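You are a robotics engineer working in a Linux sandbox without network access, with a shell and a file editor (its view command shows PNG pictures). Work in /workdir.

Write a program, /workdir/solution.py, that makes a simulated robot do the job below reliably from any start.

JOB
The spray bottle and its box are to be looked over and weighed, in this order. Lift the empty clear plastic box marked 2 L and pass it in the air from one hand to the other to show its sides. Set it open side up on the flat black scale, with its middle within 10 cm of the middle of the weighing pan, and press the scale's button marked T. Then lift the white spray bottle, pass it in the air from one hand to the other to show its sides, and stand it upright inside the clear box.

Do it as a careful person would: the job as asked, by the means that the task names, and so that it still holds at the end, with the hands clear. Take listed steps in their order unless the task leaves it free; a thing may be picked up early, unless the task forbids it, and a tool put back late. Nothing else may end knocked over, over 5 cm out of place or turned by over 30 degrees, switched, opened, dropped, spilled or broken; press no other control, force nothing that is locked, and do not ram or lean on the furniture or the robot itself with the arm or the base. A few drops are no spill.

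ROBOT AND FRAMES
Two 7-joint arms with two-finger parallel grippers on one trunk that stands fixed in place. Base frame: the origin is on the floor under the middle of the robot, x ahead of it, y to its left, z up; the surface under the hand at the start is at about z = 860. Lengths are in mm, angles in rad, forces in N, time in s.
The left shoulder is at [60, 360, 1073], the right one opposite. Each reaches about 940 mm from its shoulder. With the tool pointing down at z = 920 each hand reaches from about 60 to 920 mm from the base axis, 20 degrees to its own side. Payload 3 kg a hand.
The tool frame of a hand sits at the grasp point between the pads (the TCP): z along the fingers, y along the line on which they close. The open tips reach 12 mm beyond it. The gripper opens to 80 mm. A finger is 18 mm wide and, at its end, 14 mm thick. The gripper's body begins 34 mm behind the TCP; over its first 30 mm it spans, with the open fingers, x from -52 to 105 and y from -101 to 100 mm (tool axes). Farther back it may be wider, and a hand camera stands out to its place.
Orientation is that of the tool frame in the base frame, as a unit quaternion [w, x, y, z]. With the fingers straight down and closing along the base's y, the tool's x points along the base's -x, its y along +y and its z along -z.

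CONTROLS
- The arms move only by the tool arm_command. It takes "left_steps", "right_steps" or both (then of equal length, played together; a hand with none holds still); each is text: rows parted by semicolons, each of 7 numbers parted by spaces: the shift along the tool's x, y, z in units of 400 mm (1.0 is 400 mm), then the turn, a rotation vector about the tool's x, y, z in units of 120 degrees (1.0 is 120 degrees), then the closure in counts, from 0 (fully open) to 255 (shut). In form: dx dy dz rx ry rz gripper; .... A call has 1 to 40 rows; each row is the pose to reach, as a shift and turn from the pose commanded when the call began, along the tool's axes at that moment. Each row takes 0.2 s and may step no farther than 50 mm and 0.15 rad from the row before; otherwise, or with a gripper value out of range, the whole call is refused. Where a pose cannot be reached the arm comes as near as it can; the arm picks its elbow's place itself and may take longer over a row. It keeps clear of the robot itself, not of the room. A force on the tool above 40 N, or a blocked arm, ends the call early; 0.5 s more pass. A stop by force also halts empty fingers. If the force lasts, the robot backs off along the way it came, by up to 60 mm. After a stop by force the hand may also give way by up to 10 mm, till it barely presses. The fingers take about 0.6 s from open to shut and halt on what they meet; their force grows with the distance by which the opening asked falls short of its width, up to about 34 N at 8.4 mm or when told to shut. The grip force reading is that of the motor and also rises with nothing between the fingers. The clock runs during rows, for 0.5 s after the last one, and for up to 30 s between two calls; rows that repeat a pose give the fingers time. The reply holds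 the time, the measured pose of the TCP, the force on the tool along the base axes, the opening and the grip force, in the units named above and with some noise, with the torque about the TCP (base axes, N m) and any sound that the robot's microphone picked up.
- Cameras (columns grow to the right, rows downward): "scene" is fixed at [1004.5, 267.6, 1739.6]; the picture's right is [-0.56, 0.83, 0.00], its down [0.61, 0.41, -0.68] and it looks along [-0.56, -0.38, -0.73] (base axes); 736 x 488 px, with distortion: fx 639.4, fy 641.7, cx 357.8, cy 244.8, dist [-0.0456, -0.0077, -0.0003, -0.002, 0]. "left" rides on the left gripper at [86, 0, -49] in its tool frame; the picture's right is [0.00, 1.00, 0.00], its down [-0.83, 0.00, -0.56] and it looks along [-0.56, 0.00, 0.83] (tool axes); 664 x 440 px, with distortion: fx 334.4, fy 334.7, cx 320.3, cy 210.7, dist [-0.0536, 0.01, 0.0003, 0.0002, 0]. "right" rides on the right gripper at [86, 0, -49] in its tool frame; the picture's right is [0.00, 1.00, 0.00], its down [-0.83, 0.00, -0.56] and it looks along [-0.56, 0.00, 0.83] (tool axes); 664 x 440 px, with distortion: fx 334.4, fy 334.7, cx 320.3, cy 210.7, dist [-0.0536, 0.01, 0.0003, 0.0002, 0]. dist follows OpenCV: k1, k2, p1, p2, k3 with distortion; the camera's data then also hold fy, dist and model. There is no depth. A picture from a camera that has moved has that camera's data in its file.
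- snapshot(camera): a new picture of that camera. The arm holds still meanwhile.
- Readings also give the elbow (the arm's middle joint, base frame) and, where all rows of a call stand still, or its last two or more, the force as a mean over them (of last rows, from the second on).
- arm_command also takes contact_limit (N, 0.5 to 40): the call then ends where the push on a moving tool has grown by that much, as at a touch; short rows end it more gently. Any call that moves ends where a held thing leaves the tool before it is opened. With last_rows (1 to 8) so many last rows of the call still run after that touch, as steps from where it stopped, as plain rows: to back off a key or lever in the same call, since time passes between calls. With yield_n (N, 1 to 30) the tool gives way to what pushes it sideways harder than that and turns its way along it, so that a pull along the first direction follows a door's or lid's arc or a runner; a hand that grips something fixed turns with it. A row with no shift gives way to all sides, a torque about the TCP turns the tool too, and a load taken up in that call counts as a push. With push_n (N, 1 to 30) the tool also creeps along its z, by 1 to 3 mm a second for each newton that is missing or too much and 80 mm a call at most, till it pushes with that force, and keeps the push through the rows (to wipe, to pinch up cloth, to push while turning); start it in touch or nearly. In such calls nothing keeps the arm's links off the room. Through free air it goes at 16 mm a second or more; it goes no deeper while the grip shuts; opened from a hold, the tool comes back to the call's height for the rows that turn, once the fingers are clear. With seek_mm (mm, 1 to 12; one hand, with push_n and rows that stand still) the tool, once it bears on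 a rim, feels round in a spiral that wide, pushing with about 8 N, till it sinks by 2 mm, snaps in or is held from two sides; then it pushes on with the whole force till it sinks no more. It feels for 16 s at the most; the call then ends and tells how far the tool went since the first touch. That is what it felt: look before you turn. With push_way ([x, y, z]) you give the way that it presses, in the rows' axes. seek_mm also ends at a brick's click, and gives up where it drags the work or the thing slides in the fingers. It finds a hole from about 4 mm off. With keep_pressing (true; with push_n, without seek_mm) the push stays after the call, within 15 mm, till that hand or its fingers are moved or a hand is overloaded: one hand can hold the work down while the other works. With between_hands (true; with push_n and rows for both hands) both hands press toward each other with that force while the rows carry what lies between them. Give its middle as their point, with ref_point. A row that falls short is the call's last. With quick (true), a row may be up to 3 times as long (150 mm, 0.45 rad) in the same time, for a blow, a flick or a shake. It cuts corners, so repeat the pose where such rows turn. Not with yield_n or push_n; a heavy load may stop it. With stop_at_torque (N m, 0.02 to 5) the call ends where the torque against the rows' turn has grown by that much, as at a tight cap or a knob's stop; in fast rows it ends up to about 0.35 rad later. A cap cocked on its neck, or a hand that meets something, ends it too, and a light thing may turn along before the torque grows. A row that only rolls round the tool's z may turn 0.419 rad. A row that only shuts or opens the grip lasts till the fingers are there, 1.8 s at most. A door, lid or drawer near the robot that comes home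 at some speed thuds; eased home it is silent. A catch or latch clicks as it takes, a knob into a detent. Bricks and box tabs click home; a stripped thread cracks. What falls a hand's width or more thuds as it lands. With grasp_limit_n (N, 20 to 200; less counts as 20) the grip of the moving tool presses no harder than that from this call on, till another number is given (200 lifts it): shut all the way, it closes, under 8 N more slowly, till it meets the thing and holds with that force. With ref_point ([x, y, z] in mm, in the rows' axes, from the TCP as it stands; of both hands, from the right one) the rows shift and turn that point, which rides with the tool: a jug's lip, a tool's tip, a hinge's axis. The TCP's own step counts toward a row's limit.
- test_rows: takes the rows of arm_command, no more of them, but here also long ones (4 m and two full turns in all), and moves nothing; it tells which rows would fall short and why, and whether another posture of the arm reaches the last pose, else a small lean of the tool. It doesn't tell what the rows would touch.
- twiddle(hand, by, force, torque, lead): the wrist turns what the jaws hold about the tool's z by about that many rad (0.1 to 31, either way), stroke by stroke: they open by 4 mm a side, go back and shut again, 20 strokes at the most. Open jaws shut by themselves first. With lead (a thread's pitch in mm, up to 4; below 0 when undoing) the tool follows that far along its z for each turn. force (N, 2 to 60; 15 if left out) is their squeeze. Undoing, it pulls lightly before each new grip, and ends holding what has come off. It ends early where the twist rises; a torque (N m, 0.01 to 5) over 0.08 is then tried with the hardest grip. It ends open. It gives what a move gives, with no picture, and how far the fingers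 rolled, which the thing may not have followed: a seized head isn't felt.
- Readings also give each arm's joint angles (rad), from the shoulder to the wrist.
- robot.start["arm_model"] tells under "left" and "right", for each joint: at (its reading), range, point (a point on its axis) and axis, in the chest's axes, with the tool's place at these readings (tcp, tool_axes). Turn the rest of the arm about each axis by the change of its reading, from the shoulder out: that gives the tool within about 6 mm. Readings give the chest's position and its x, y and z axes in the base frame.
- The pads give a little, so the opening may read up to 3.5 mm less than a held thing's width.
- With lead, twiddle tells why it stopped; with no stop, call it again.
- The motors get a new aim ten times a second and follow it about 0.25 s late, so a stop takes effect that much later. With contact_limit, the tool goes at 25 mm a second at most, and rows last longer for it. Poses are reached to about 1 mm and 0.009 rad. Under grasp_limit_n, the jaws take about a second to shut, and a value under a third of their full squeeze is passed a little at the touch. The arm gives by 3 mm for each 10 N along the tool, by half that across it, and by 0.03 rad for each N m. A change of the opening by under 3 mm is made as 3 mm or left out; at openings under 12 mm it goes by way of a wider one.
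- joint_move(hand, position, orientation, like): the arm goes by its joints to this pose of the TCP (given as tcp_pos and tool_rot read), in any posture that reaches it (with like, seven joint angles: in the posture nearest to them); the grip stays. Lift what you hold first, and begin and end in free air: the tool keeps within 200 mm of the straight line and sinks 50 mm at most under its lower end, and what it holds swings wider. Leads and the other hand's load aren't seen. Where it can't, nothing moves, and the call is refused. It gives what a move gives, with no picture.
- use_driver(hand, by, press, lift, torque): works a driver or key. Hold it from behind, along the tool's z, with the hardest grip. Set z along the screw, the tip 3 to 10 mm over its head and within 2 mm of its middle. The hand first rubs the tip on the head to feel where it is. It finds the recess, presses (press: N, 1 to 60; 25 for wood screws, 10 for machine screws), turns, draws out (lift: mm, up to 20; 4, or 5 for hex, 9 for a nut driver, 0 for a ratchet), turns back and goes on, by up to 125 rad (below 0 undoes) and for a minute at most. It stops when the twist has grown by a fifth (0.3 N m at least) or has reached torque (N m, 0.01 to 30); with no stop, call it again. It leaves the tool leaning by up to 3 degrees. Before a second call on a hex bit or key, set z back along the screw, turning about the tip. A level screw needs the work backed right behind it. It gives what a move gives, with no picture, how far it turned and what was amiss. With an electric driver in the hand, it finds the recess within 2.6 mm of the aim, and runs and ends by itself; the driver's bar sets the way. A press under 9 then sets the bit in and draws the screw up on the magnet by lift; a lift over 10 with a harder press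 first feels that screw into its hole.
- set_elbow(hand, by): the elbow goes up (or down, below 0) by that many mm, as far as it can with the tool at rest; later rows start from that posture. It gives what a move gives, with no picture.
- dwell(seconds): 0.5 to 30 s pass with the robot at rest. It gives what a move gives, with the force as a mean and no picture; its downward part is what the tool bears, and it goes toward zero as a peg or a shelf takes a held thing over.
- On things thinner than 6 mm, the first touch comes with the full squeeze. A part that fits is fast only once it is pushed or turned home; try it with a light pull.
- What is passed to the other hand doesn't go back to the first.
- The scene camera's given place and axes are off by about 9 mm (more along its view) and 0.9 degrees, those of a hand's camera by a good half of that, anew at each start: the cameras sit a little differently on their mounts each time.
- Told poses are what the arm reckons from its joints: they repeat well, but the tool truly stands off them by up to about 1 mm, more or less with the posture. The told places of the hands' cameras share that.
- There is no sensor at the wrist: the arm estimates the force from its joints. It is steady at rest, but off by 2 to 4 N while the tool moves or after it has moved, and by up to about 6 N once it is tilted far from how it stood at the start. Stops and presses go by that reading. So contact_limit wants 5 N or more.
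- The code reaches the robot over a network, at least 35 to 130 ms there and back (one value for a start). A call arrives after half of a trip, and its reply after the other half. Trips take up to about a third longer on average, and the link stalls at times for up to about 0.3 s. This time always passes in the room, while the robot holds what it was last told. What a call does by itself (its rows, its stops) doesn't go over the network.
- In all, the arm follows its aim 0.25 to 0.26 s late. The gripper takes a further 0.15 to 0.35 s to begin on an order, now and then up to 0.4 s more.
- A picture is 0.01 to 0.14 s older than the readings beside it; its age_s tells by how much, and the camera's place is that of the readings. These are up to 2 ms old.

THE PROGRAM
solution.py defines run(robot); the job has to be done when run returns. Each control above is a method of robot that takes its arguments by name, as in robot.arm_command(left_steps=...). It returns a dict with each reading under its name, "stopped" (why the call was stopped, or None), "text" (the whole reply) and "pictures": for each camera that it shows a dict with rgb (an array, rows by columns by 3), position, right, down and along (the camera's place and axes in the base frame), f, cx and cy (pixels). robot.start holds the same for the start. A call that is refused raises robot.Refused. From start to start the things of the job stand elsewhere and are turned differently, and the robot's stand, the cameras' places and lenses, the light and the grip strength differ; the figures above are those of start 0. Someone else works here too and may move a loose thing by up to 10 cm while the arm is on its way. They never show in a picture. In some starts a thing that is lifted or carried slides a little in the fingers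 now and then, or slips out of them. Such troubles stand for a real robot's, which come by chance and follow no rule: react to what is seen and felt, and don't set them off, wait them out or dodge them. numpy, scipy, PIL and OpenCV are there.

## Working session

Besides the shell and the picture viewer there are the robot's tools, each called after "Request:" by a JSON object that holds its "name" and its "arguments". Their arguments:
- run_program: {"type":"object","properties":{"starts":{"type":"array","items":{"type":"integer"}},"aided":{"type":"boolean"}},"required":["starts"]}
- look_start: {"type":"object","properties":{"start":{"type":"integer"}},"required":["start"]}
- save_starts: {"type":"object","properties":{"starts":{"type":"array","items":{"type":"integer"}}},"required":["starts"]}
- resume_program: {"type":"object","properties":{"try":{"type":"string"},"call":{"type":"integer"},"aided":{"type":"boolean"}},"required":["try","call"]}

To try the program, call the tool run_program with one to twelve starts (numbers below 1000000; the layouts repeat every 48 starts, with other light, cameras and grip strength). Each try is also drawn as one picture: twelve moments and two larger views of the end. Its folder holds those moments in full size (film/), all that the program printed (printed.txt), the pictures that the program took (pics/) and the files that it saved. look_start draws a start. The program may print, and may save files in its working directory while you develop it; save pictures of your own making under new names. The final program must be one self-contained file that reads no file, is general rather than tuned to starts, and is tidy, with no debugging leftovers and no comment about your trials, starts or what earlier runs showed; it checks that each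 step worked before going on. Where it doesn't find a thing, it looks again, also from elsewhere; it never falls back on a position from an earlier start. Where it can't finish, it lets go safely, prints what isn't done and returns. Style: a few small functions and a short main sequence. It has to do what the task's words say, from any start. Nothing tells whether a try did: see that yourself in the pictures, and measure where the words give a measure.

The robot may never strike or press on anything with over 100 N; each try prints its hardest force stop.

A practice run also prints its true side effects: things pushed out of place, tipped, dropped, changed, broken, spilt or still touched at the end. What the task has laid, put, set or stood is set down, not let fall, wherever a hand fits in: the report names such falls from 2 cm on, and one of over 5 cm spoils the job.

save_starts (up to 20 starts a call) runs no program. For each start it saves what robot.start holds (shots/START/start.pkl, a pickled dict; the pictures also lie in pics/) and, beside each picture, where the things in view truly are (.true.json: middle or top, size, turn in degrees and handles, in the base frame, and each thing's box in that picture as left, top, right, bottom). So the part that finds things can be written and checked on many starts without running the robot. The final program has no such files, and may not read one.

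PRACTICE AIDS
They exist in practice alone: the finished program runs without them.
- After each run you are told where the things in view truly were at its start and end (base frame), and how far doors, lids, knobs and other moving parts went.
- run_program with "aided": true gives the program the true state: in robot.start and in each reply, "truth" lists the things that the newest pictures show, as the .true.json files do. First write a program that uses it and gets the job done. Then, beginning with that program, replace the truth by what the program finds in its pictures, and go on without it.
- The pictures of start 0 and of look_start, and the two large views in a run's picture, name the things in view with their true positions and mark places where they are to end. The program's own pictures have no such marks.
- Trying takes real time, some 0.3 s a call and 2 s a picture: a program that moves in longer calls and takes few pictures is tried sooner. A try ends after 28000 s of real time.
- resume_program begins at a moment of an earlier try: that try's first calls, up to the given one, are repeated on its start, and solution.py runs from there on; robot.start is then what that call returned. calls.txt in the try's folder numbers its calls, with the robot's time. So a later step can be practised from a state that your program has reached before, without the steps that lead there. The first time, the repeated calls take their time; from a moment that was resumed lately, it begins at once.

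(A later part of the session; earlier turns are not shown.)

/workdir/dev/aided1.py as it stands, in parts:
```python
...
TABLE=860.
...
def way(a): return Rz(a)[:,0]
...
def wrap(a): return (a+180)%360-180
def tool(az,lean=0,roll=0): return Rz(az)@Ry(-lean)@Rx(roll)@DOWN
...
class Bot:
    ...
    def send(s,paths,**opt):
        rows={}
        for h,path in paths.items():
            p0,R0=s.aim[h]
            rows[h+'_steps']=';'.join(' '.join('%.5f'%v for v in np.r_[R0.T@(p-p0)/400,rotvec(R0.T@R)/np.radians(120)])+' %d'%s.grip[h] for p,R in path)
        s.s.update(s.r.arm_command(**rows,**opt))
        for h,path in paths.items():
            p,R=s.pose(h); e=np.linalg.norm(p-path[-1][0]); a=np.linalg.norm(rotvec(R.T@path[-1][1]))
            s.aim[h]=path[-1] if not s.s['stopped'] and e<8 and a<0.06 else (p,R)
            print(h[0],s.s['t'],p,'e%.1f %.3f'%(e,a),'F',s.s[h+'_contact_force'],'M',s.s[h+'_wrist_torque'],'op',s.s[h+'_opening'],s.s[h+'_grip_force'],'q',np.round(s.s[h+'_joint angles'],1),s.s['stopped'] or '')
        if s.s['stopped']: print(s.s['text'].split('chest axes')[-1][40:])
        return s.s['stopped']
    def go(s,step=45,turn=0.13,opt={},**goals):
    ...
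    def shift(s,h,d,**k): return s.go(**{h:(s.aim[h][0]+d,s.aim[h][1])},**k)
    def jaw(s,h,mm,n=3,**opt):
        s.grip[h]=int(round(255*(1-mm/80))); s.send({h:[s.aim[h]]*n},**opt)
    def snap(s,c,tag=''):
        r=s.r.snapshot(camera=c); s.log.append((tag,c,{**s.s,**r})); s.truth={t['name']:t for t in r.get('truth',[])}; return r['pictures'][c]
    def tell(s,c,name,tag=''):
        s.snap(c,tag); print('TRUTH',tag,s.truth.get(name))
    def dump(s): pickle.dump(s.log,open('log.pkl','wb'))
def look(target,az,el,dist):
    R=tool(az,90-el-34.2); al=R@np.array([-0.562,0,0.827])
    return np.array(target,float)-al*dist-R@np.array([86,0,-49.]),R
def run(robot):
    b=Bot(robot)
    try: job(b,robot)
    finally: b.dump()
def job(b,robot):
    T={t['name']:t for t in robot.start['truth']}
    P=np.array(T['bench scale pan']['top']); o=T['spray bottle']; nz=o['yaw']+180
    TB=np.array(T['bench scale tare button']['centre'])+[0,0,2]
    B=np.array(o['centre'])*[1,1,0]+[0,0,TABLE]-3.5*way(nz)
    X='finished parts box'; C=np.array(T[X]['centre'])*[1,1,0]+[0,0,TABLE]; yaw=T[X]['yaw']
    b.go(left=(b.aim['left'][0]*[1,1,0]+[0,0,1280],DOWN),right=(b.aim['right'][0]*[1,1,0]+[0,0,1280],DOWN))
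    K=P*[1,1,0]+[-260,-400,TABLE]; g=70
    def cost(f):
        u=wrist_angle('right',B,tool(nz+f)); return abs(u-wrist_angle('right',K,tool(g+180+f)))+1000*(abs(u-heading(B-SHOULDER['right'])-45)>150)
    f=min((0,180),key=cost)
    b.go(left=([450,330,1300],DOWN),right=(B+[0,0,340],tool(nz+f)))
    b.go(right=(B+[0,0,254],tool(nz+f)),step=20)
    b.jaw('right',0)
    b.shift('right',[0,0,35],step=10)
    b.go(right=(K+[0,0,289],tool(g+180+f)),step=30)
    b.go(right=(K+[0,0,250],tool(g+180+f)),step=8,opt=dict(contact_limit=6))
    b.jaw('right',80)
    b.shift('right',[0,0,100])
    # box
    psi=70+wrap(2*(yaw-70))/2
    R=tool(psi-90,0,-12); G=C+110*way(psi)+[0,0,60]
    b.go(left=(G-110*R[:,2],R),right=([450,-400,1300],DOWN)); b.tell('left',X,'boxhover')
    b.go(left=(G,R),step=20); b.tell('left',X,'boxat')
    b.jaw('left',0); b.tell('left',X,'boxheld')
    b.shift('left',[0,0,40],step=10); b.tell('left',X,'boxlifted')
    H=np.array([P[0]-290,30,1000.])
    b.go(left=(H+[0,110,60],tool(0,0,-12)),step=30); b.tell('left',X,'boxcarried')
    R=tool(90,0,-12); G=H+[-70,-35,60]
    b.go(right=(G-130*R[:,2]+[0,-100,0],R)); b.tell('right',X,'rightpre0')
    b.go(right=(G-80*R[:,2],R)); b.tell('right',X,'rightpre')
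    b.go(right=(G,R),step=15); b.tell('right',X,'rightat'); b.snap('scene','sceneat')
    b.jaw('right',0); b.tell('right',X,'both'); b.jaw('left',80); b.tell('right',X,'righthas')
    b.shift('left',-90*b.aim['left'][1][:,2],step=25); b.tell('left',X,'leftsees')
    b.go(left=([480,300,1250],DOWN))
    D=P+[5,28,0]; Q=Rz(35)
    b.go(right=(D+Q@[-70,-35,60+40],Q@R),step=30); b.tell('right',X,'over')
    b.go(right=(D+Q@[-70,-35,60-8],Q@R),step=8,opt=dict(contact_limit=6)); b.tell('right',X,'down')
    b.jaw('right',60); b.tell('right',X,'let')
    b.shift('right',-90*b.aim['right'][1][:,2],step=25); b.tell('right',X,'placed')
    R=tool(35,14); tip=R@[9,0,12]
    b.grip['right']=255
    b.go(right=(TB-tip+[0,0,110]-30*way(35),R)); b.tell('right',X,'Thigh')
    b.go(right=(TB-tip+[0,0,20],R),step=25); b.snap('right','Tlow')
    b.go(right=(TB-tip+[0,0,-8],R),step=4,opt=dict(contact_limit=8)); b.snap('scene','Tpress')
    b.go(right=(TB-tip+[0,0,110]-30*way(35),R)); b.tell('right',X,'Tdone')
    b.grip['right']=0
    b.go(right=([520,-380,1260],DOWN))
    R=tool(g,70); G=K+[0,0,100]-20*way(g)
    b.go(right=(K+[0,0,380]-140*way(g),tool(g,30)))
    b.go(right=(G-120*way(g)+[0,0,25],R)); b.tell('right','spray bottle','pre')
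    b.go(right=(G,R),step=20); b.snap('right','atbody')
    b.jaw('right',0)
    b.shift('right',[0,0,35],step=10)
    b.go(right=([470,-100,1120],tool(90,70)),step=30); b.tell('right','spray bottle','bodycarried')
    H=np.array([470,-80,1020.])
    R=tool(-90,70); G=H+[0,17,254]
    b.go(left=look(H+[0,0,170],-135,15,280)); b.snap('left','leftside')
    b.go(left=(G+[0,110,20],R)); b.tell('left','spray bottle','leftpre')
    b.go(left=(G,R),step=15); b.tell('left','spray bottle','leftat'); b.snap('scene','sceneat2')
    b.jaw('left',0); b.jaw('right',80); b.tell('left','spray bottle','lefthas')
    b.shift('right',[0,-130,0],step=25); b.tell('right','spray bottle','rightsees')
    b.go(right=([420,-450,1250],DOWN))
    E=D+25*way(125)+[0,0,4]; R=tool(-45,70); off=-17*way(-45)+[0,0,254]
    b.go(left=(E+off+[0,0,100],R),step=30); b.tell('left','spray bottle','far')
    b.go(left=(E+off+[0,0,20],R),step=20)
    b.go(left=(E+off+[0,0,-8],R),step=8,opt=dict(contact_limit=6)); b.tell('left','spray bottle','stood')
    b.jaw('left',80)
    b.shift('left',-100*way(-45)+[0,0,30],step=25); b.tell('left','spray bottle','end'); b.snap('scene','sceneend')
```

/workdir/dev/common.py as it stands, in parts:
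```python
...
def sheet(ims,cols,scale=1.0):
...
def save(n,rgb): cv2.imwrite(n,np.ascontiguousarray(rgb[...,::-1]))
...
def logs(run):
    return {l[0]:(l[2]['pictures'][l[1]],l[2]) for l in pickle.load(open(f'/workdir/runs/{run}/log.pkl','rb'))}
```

```bash
cd /workdir; cp solution.py dev/aided1.py; sed -n 12,70p runs/008_start0/printed.txt | grep -v '^stopped\|^[-0-9]' | sed "s/'name': '[a-z ]*', //; s/'size': \[[0-9., ]*\], //; s/the force on the tool changed.*//" | cut -c1-170; python3 -c "
import sys; sys.path.insert(0,'dev')
from common import *
L=logs('008_start0'); print(list(L))
save('out/a.png',sheet([L[k][0]['rgb'] for k in ('boxhover','boxheld','boxcarried','rightpre0','rightpre','sceneat','righthas','leftsees','down','placed','Thigh','Tlow','Tdone','leftside','leftpre','sceneend')],4,0.7))
"
```

```text
r 17.2 [ 523.5 -600.1 1114.5] e0.4 0.005 F [-0.5, 2.5, 1.0] M [-0.41, 0.01, 0.06] op 79.5 0.1 q [-0.5 -0.1 -0.   2.1 -0.   1.2  1.4] 
r 18.8 [ 522.4 -599.1 1214.4] e1.6 0.005 F [-1.1, 0.6, -0.3] M [-0.05, -0.11, 0.0] op 79.5 0.0 q [-0.4 -0.1 -0.   1.9 -0.   1.4  1.4] 
l 22.7 [ 614.3   99.9 1027.6] e1.2 0.003 F [0.9, 1.2, 0.0] M [-0.29, 0.08, 0.23] op 80.0 0.0 q [ 0.4  0.4 -0.   1.7  0.1  1.3 -1.3] 
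r 22.7 [ 449.7 -399.2 1300. ] e0.9 0.005 F [0.6, 1.5, -0.9] M [-0.29, 0.15, 0.09] op 79.5 0.1 q [-0.1 -0.5 -0.   2.  -0.   1.7 -0.1] 
TRUTH boxhover {'centre': [484.0, 124.0, 901.0], 'yaw': -10.0, 'tilt': 0, 'foot_top_z': [860.0, 942.0]}
l 25.0 [591.7 104.5 919.2] e1.1 0.002 F [-0.4, -0.4, -0.2] M [0.05, -0.06, 0.09] op 80.0 0.1 q [ 0.4  0.4 -0.   1.9  0.1  1.1 -1.3] 
TRUTH boxat {'centre': [484.0, 124.0, 901.0], 'yaw': -10.0, 'tilt': 0, 'foot_top_z': [860.0, 942.0]}
l 27.0 [591.6 104.4 919.9] e0.9 0.002 F [-0.1, -0.5, 0.3] M [0.04, -0.07, 0.04] op 17.3 33.8 q [ 0.4  0.4 -0.   1.9  0.1  1.1 -1.3] 
TRUTH boxheld {'centre': [477.0, 126.0, 901.0], 'yaw': -10.0, 'tilt': 0, 'foot_top_z': [860.0, 942.0]}
l 28.9 [591.9 104.3 960. ] e0.7 0.001 F [0.2, -1.1, -3.4] M [-0.1, -0.2, 0.05] op 17.3 34.0 q [ 0.4  0.4 -0.   1.8  0.1  1.1 -1.3] 
TRUTH boxlifted {'centre': [477.0, 126.0, 941.0], 'yaw': -10.0, 'tilt': 0, 'foot_top_z': [900.0, 982.0]}
l 32.9 [ 492.5  139.8 1059.3] e0.9 0.006 F [0.8, -0.5, -4.5] M [0.38, -0.06, 0.17] op 17.3 34.1 q [ 0.5 -0.2 -0.1  2.4  0.2  0.9  0.3] 
TRUTH boxcarried {'centre': [492.0, 23.0, 1041.0], 'yaw': 90.0, 'tilt': 0, 'foot_top_z': [999.0, 1082.0]}
r 36.6 [ 396.  -104.6 1186.6] e0.7 0.005 F [-0.6, 1.3, -0.4] M [-0.11, -0.11, 0.06] op 79.5 0.1 q [ 0.4 -0.6  0.2  2.4 -0.   1.2 -0.9] 
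TRUTH rightpre0 {'centre': [492.0, 23.0, 1041.0], 'yaw': 90.0, 'tilt': 0, 'foot_top_z': [1000.0, 1082.0]}
r 38.2 [ 406.7   -4.2 1137.4] e1.2 0.004 F [1.0, 0.8, 0.0] M [-0.2, 0.11, -0.02] op 79.5 0.1 q [ 0.5 -0.3  0.4  2.2 -0.1  1.  -0.7] 
TRUTH rightpre {'centre': [492.0, 23.0, 1041.0], 'yaw': 90.0, 'tilt': 0, 'foot_top_z': [1000.0, 1082.0]}
r 40.5 [ 423.5   -4.3 1059. ] e1.3 0.003 F [-1.1, -0.1, -0.6] M [-0.04, -0.03, 0.13] op 79.5 0.0 q [ 0.4 -0.2  0.4  2.3 -0.1  0.8 -0.7] 
TRUTH rightat {'centre': [492.0, 23.0, 1041.0], 'yaw': 90.0, 'tilt': 0, 'foot_top_z': [1000.0, 1082.0]}
r 42.8 [ 423.4   -4.2 1059.1] e1.3 0.006 F [-2.2, -0.7, -1.3] M [-0.06, 0.16, 0.16] op 2.9 34.3 q [ 0.4 -0.2  0.4  2.3 -0.1  0.8 -0.7] 
TRUTH both {'centre': [493.0, 23.0, 1042.0], 'yaw': 90.0, 'tilt': 1, 'foot_top_z': [999.0, 1084.0]}
l 44.8 [ 492.7  139.2 1060.1] e0.9 0.003 F [0.4, -0.1, -1.1] M [-0.07, -0.02, 0.04] op 80.0 0.1 q [ 0.5 -0.2 -0.1  2.4  0.2  0.9  0.3] 
TRUTH righthas {'centre': [493.0, 22.0, 1041.0], 'yaw': 90.0, 'tilt': 0, 'foot_top_z': [999.0, 1083.0]}
l 46.6 [ 493.2  158.4 1147.6] e0.6 0.003 F [0.7, 0.1, -1.3] M [-0.1, 0.0, 0.11] op 80.0 0.1 q [ 0.5 -0.3 -0.1  2.2  0.2  1.2  0.3] 
TRUTH leftsees {'centre': [493.0, 22.0, 1041.0], 'yaw': 90.0, 'tilt': 0, 'foot_top_z': [999.0, 1083.0]}
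l 48.5 [ 480.2  299.9 1249.6] e0.5 0.002 F [0.7, 0.2, -0.4] M [0.03, -0.12, 0.1] op 80.0 0.1 q [ 0.3 -0.4 -0.1  2.  -0.1  1.5  0.2] 
r 53.1 [ 750.7 -240.7  978.4] e0.4 0.002 F [-1.0, 1.5, -1.6] M [-0.42, 0.03, 0.01] op 2.9 33.8 q [ 0.1  0.5  0.1  1.7  0.1  0.8 -2.1] 
TRUTH over {'centre': [792.0, -178.0, 961.0], 'yaw': 125.0, 'tilt': 1, 'foot_top_z': [919.0, 1003.0]}
r 56.1 [ 751.6 -241.1  936.8] e6.9 0.002 F [2.5, 2.8, -1.4] M [-0.47, 0.29, 0.04] op 2.9 33.6 q [ 0.   0.5  0.1  1.7  0.   0.7 -2.1] stopped in row 8 (right hand): 
TRUTH down {'centre': [793.0, -178.0, 920.0], 'yaw': 125.0, 'tilt': 1, 'foot_top_z': [878.0, 961.0]}
r 58.7 [ 751.1 -240.8  935.4] e1.5 0.006 F [0.6, 1.9, -0.8] M [-0.22, 0.04, 0.03] op 59.8 0.1 q [ 0.   0.5  0.1  1.8  0.1  0.7 -2.1] 
TRUTH let {'centre': [793.0, -178.0, 919.0], 'yaw': 125.0, 'tilt': 0, 'foot_top_z': [878.0, 960.0]}
r 60.6 [ 735.5 -251.5 1024.4] e1.0 0.008 F [-0.4, 1.6, -0.5] M [-0.28, -0.06, -0.09] op 59.8 0.1 q [ 0.   0.4  0.1  1.8  0.1  0.8 -2.1] 
TRUTH placed {'centre': [793.0, -178.0, 919.0], 'yaw': 125.0, 'tilt': 0, 'foot_top_z': [878.0, 960.0]}
r 64.2 [ 658.1 -268.  1003.3] e2.1 0.006 F [0.5, 1.3, -1.6] M [-0.22, 0.05, 0.12] op 0.0 26.6 q [ 0.2  0.2 -0.   2.1  0.2  0.7 -0.6] 
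TRUTH Thigh {'centre': [793.0, -178.0, 919.0], 'yaw': 125.0, 'tilt': 0, 'foot_top_z': [878.0, 960.0]}
r 66.0 [ 683.1 -251.2  913.5] e1.6 0.004 F [-2.2, 1.7, -1.2] M [-0.26, -0.26, 0.05] op 0.0 26.6 q [ 0.2  0.4  0.   2.1  0.2  0.5 -0.6] 
r 68.4 [ 683.4 -251.   893.7] e6.9 0.004 F [-0.7, 0.6, 1.4] M [-0.13, -0.08, 0.19] op 0.0 26.6 q [ 0.2  0.4  0.   2.1  0.2  0.4 -0.6] stopped in row 9 (right hand): 
heard: click
r 70.1 [ 658.7 -269.5 1003.4] e1.6 0.004 F [0.2, 3.0, -0.4] M [-0.43, 0.01, 0.1] op 0.0 26.1 q [ 0.1  0.2 -0.   2.1  0.2  0.7 -0.6] 
TRUTH Tdone {'centre': [793.0, -178.0, 919.0], 'yaw': 125.0, 'tilt': 0, 'foot_top_z': [878.0, 960.0]}
r 72.5 [ 519.5 -381.3 1258.2] e2.3 0.008 F [0.4, 0.6, -0.3] M [-0.02, 0.1, 0.03] op 79.5 0.0 q [ 0.  -0.3 -0.1  1.9 -0.   1.5 -0. ] 
r 75.7 [ 474.9 -732.3 1236.8] e3.3 0.006 F [-1.2, 0.6, -0.2] M [-0.13, -0.22, 0.27] op 79.5 0.0 q [-0.1  0.2 -0.9  1.4  0.6  1.9 -2.2] 
r 77.9 [ 475.  -732.2  982.6] e2.5 0.007 F [-1.5, 3.7, 0.2] M [-0.14, -0.01, 0.19] op 79.5 0.0 q [-0.5  0.7 -0.7  1.6  1.1  2.1 -2.6] 
TRUTH pre {'centre': [522.0, -603.0, 995.0], 'yaw': 70.0, 'tilt': 0, 'foot_top_z': [860.0, 1130.0]}
r 80.3 [ 515.8 -619.3  957.2] e2.9 0.005 F [-1.5, 1.9, -0.1] M [-0.06, -0.07, 0.39] op 79.5 0.1 q [-0.3  0.6 -0.7  1.9  1.2  1.9 -2.6] 
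r 82.5 [ 516.  -619.5  958.1] e2.0 0.006 F [-2.2, 1.6, 1.2] M [-0.12, -0.09, 0.05] op 55.0 33.5 q [-0.3  0.6 -0.7  1.9  1.2  1.9 -2.6] 
r 84.4 [ 515.8 -619.9  992.8] e2.5 0.003 F [-2.3, 1.1, -9.7] M [0.0, -0.01, 0.08] op 55.0 33.8 q [-0.3  0.5 -0.7  1.9  1.2  1.9 -2.6] 
r 89.0 [ 470.2 -100.8 1119. ] e1.3 0.003 F [-1.3, 1.0, -6.5] M [-0.27, -0.14, 0.13] op 55.0 33.8 q [ 0.4 -0.3 -0.1  2.5  1.4  1.1 -2.1] 
TRUTH bodycarried {'centre': [470.0, -84.0, 1156.0], 'yaw': 90.0, 'tilt': 0, 'foot_top_z': [1020.0, 1291.0]}
l 93.8 [ 591.8   41.6 1281.2] e1.3 0.004 F [0.3, 0.0, -1.2] M [0.02, 0.05, 0.16] op 80.0 0.1 q [ 0.5  0.5 -0.3  1.   0.8  2.  -1.9] 
l 96.5 [ 469.9   46.6 1294.3] e0.5 0.005 F [1.4, 0.2, -1.8] M [-0.09, -0.24, 0.05] op 80.0 0.2 q [ 0.7 -0.4 -0.3  2.2  1.2  1.  -1.7] 
TRUTH leftpre {'centre': [469.0, -83.0, 1155.0], 'yaw': 90.0, 'tilt': 0, 'foot_top_z': [1020.0, 1291.0]}
l 99.1 [ 469.4  -63.4 1273.9] e0.7 0.006 F [1.3, -0.2, -1.4] M [-0.21, -0.28, 0.02] op 80.0 0.0 q [ 0.8 -0.2 -0.2  2.1  1.3  0.9 -1.7] 
TRUTH leftat {'centre': [469.0, -84.0, 1155.0], 'yaw': 90.0, 'tilt': 0, 'foot_top_z': [1020.0, 1291.0]}
['boxhover', 'boxat', 'boxheld', 'boxlifted', 'boxcarried', 'rightpre0', 'rightpre', 'rightat', 'sceneat', 'both', 'righthas', 'leftsees', 'over', 'down', 'let', 'placed', 'Thigh', 'Tlow', 'Tpress', 'Tdone', 'pre', 'atbody', 'bodycarried', 'leftside', 'leftpre', 'leftat', 'sceneat2', 'lefthas', 'rightsees', 'far', 'stood', 'end', 'sceneend']
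```

View /workdir/out/a.png

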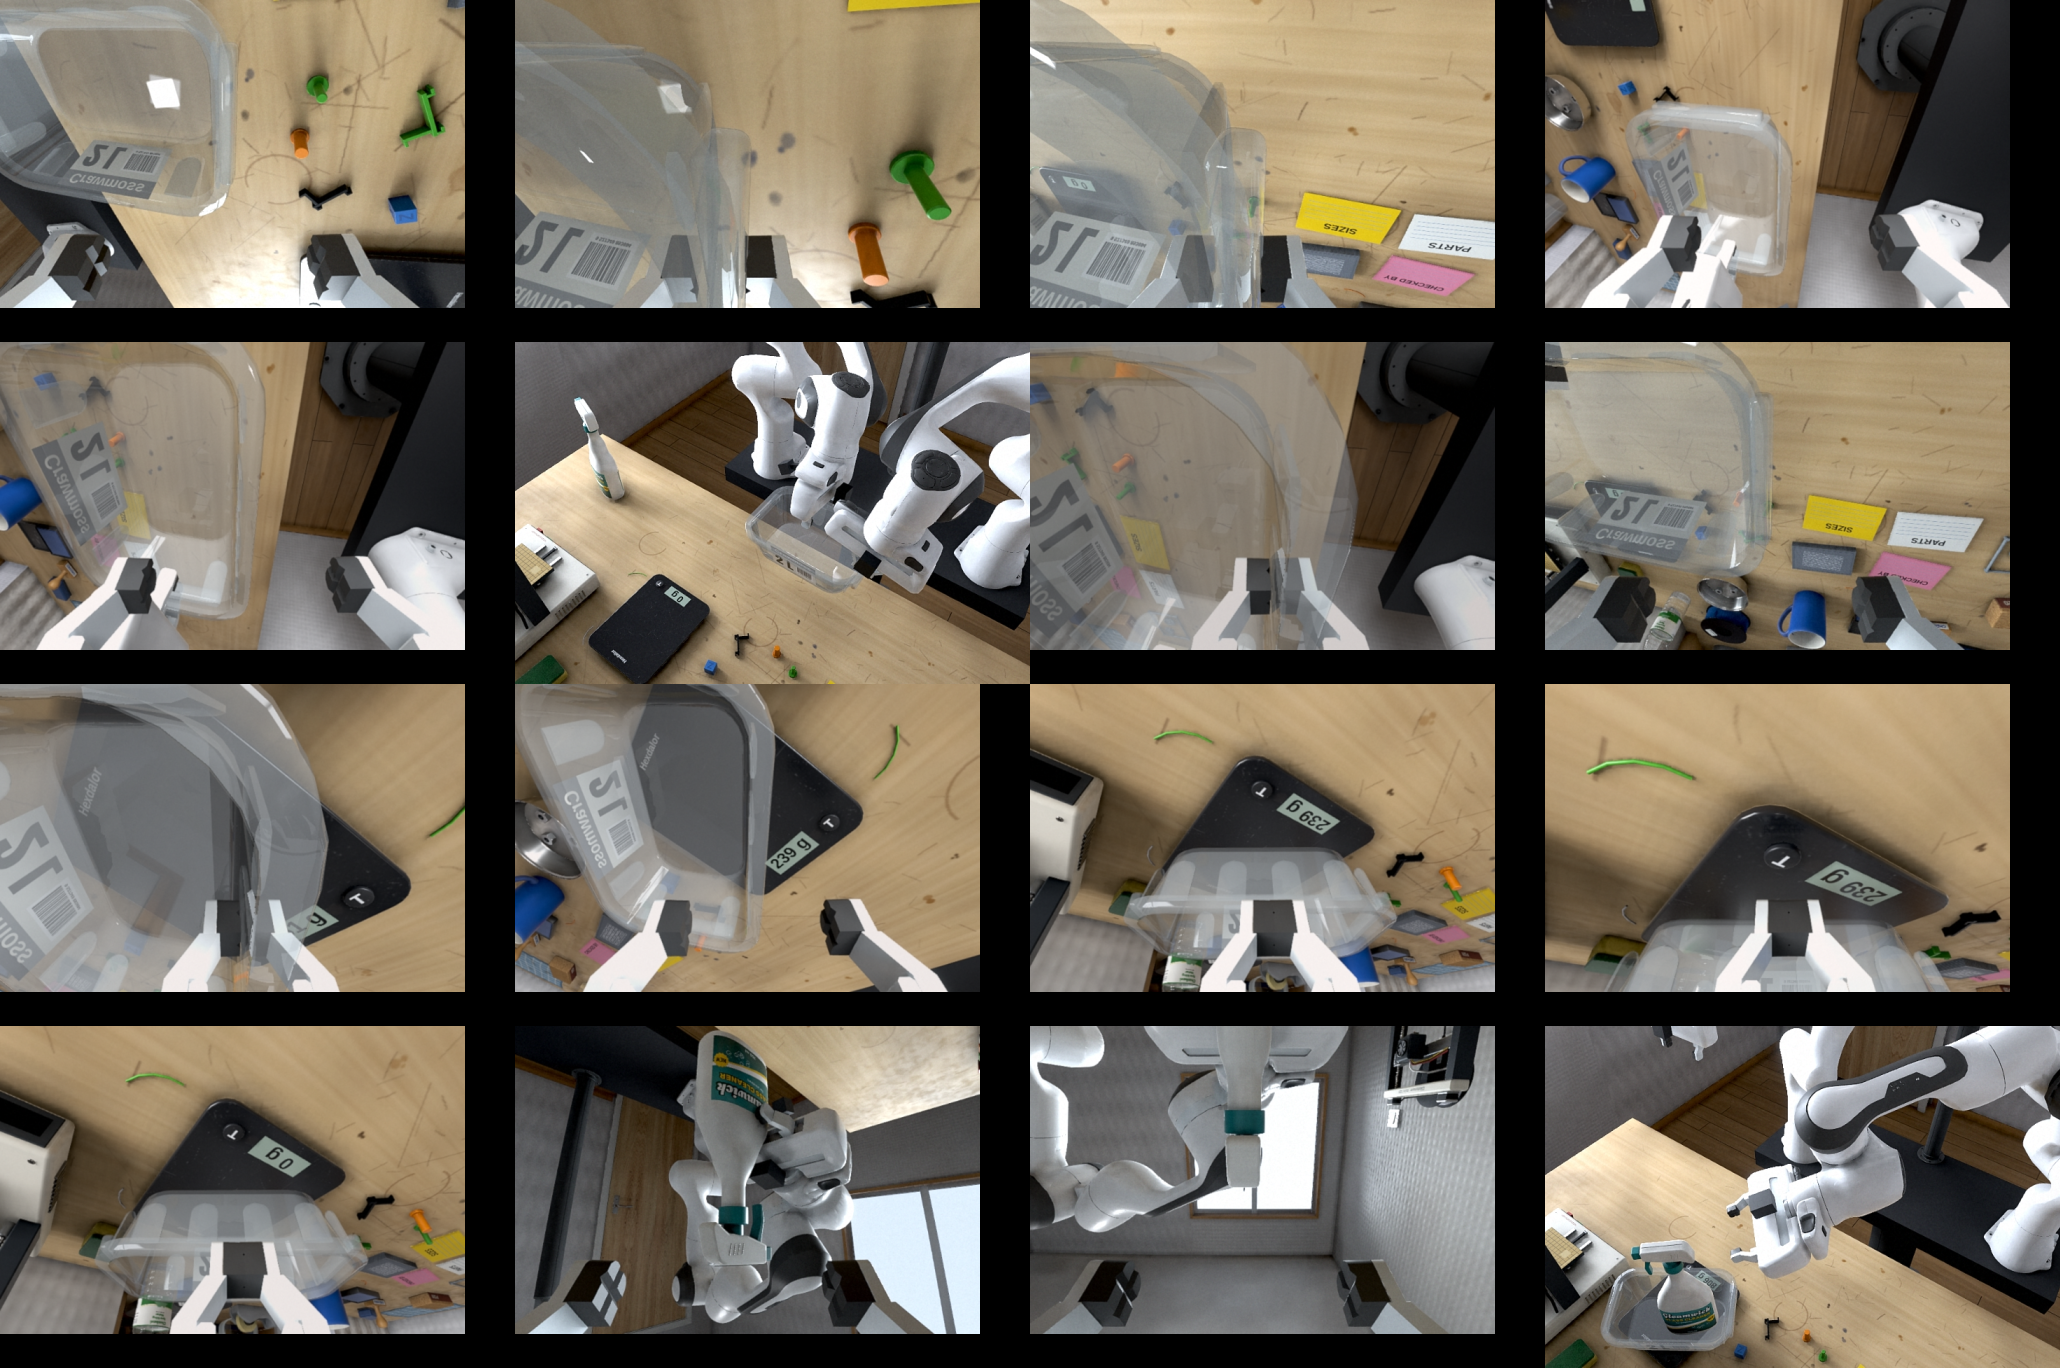

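```bash
cd /workdir
python3 - <<'E'
s=open('/workdir/dev/aided1.py').read()
s=s.replace("    K=P*[1,1,0]+[-260","""    for k,(p,az,ln) in enumerate((([480,330,1260],50,-12),([470,230,1310],0,-18),([520,210,1220],-45,-12))):
        b.go(left=(p,tool(-az,ln)),right=(np.array(p)*[1,-1,1],tool(az,ln))); b.snap('left','sl%d'%k); b.snap('right','sr%d'%k)
    K=P*[1,1,0]+[-260""")
s=s.replace("    b.go(right=(B+[0,0,254],tool(nz+f)),step=20)\n    b.jaw('right',0)\n    b.shift('right',[0,0,35],step=10)\n","""    b.tell('right','spray bottle','hover'); o=b.truth['spray bottle']; B1=np.array(o['centre'])*[1,1,0]+[0,0,TABLE]-3.5*way(o['yaw']+180)
    if np.linalg.norm(B1-B)>3: print('MOVED bottle',B,B1); B=B1; nz=o['yaw']+180; b.go(right=(B+[0,0,340],tool(nz+f))); b.tell('right','spray bottle','hover2')
    b.go(right=(B+[0,0,254],tool(nz+f)),step=20); b.tell('right','spray bottle','athead')
    b.jaw('right',0)
    b.shift('right',[0,0,35],step=10); b.tell('right','spray bottle','headlifted')
""")
s=s.replace("    b.go(right=(K+[0,0,250]","    b.tell('right','spray bottle','headcarried')\n    b.go(right=(K+[0,0,250]")
s=s.replace("    b.shift('right',[0,0,100])\n","    b.shift('right',[0,0,100]); b.tell('right','spray bottle','parked')\n    b.go(left=look(C+[0,0,60],0,78,330)); b.tell('left',X,'boxlook'); o=b.truth[X]; C1=np.array(o['centre'])*[1,1,0]+[0,0,TABLE]\n    if np.linalg.norm(C1-C)>3: print('MOVED box',C,C1)\n    C=C1; yaw=o['yaw']\n")
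s=s.replace("G=C+110*way(psi)","G=C+117*way(psi)").replace("H+[0,110,60]","H+[0,117,60]")
s=s.replace("    b.go(left=(G,R),step=20); b.tell('left',X,'boxat')","""    o=b.truth[X]; C1=np.array(o['centre'])*[1,1,0]+[0,0,TABLE]
    if np.linalg.norm(C1-C)>3: print('MOVED box late',C,C1); C=C1; psi+=wrap(2*(o['yaw']-yaw))/2; R=tool(psi-90,0,-12); G=C+117*way(psi)+[0,0,60]; b.go(left=(G-110*R[:,2],R))
    b.go(left=(G,R),step=20); b.tell('left',X,'boxat')""")
s=s.replace("b.go(right=(G-130*R[:,2]+[0,-100,0],R)); b.tell('right',X,'rightpre0')","b.go(right=look(H+[0,-10,82],90,62,260)); b.tell('right',X,'rightpre0')")
s=s.replace("; b.snap('scene','sceneat')","").replace("; b.snap('scene','Tpress')","").replace("; b.snap('scene','sceneat2')","").replace("; b.snap('scene','sceneend')","").replace("; b.snap('right','Tlow')","").replace("; b.tell('right',X,'let')","").replace("; b.tell('right',X,'both')","")
s=s.replace("b.snap('left','leftside')","b.tell('left','spray bottle','leftside')")
s=s.replace("        if s.s['stopped']: print(s.s['text'].split('chest axes')[-1][40:])\n","        if 'heard' in s.s['text']: print('HEARD',s.s['text'].split('heard')[-1])\n")
s=s.replace("print('TRUTH',tag,s.truth.get(name))","o=s.truth.get(name); print('TRUTH',tag,o and (o['centre'],o['yaw'],o['tilt']))")
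s=s.replace("    finally: b.dump()","    finally: b.dump(); print(' '*3000)")
open('/workdir/solution.py','w').write(s); open('/workdir/dev/aided2.py','w').write(s)
E
python3 -m py_compile solution.py
```

```text
(no output)
```

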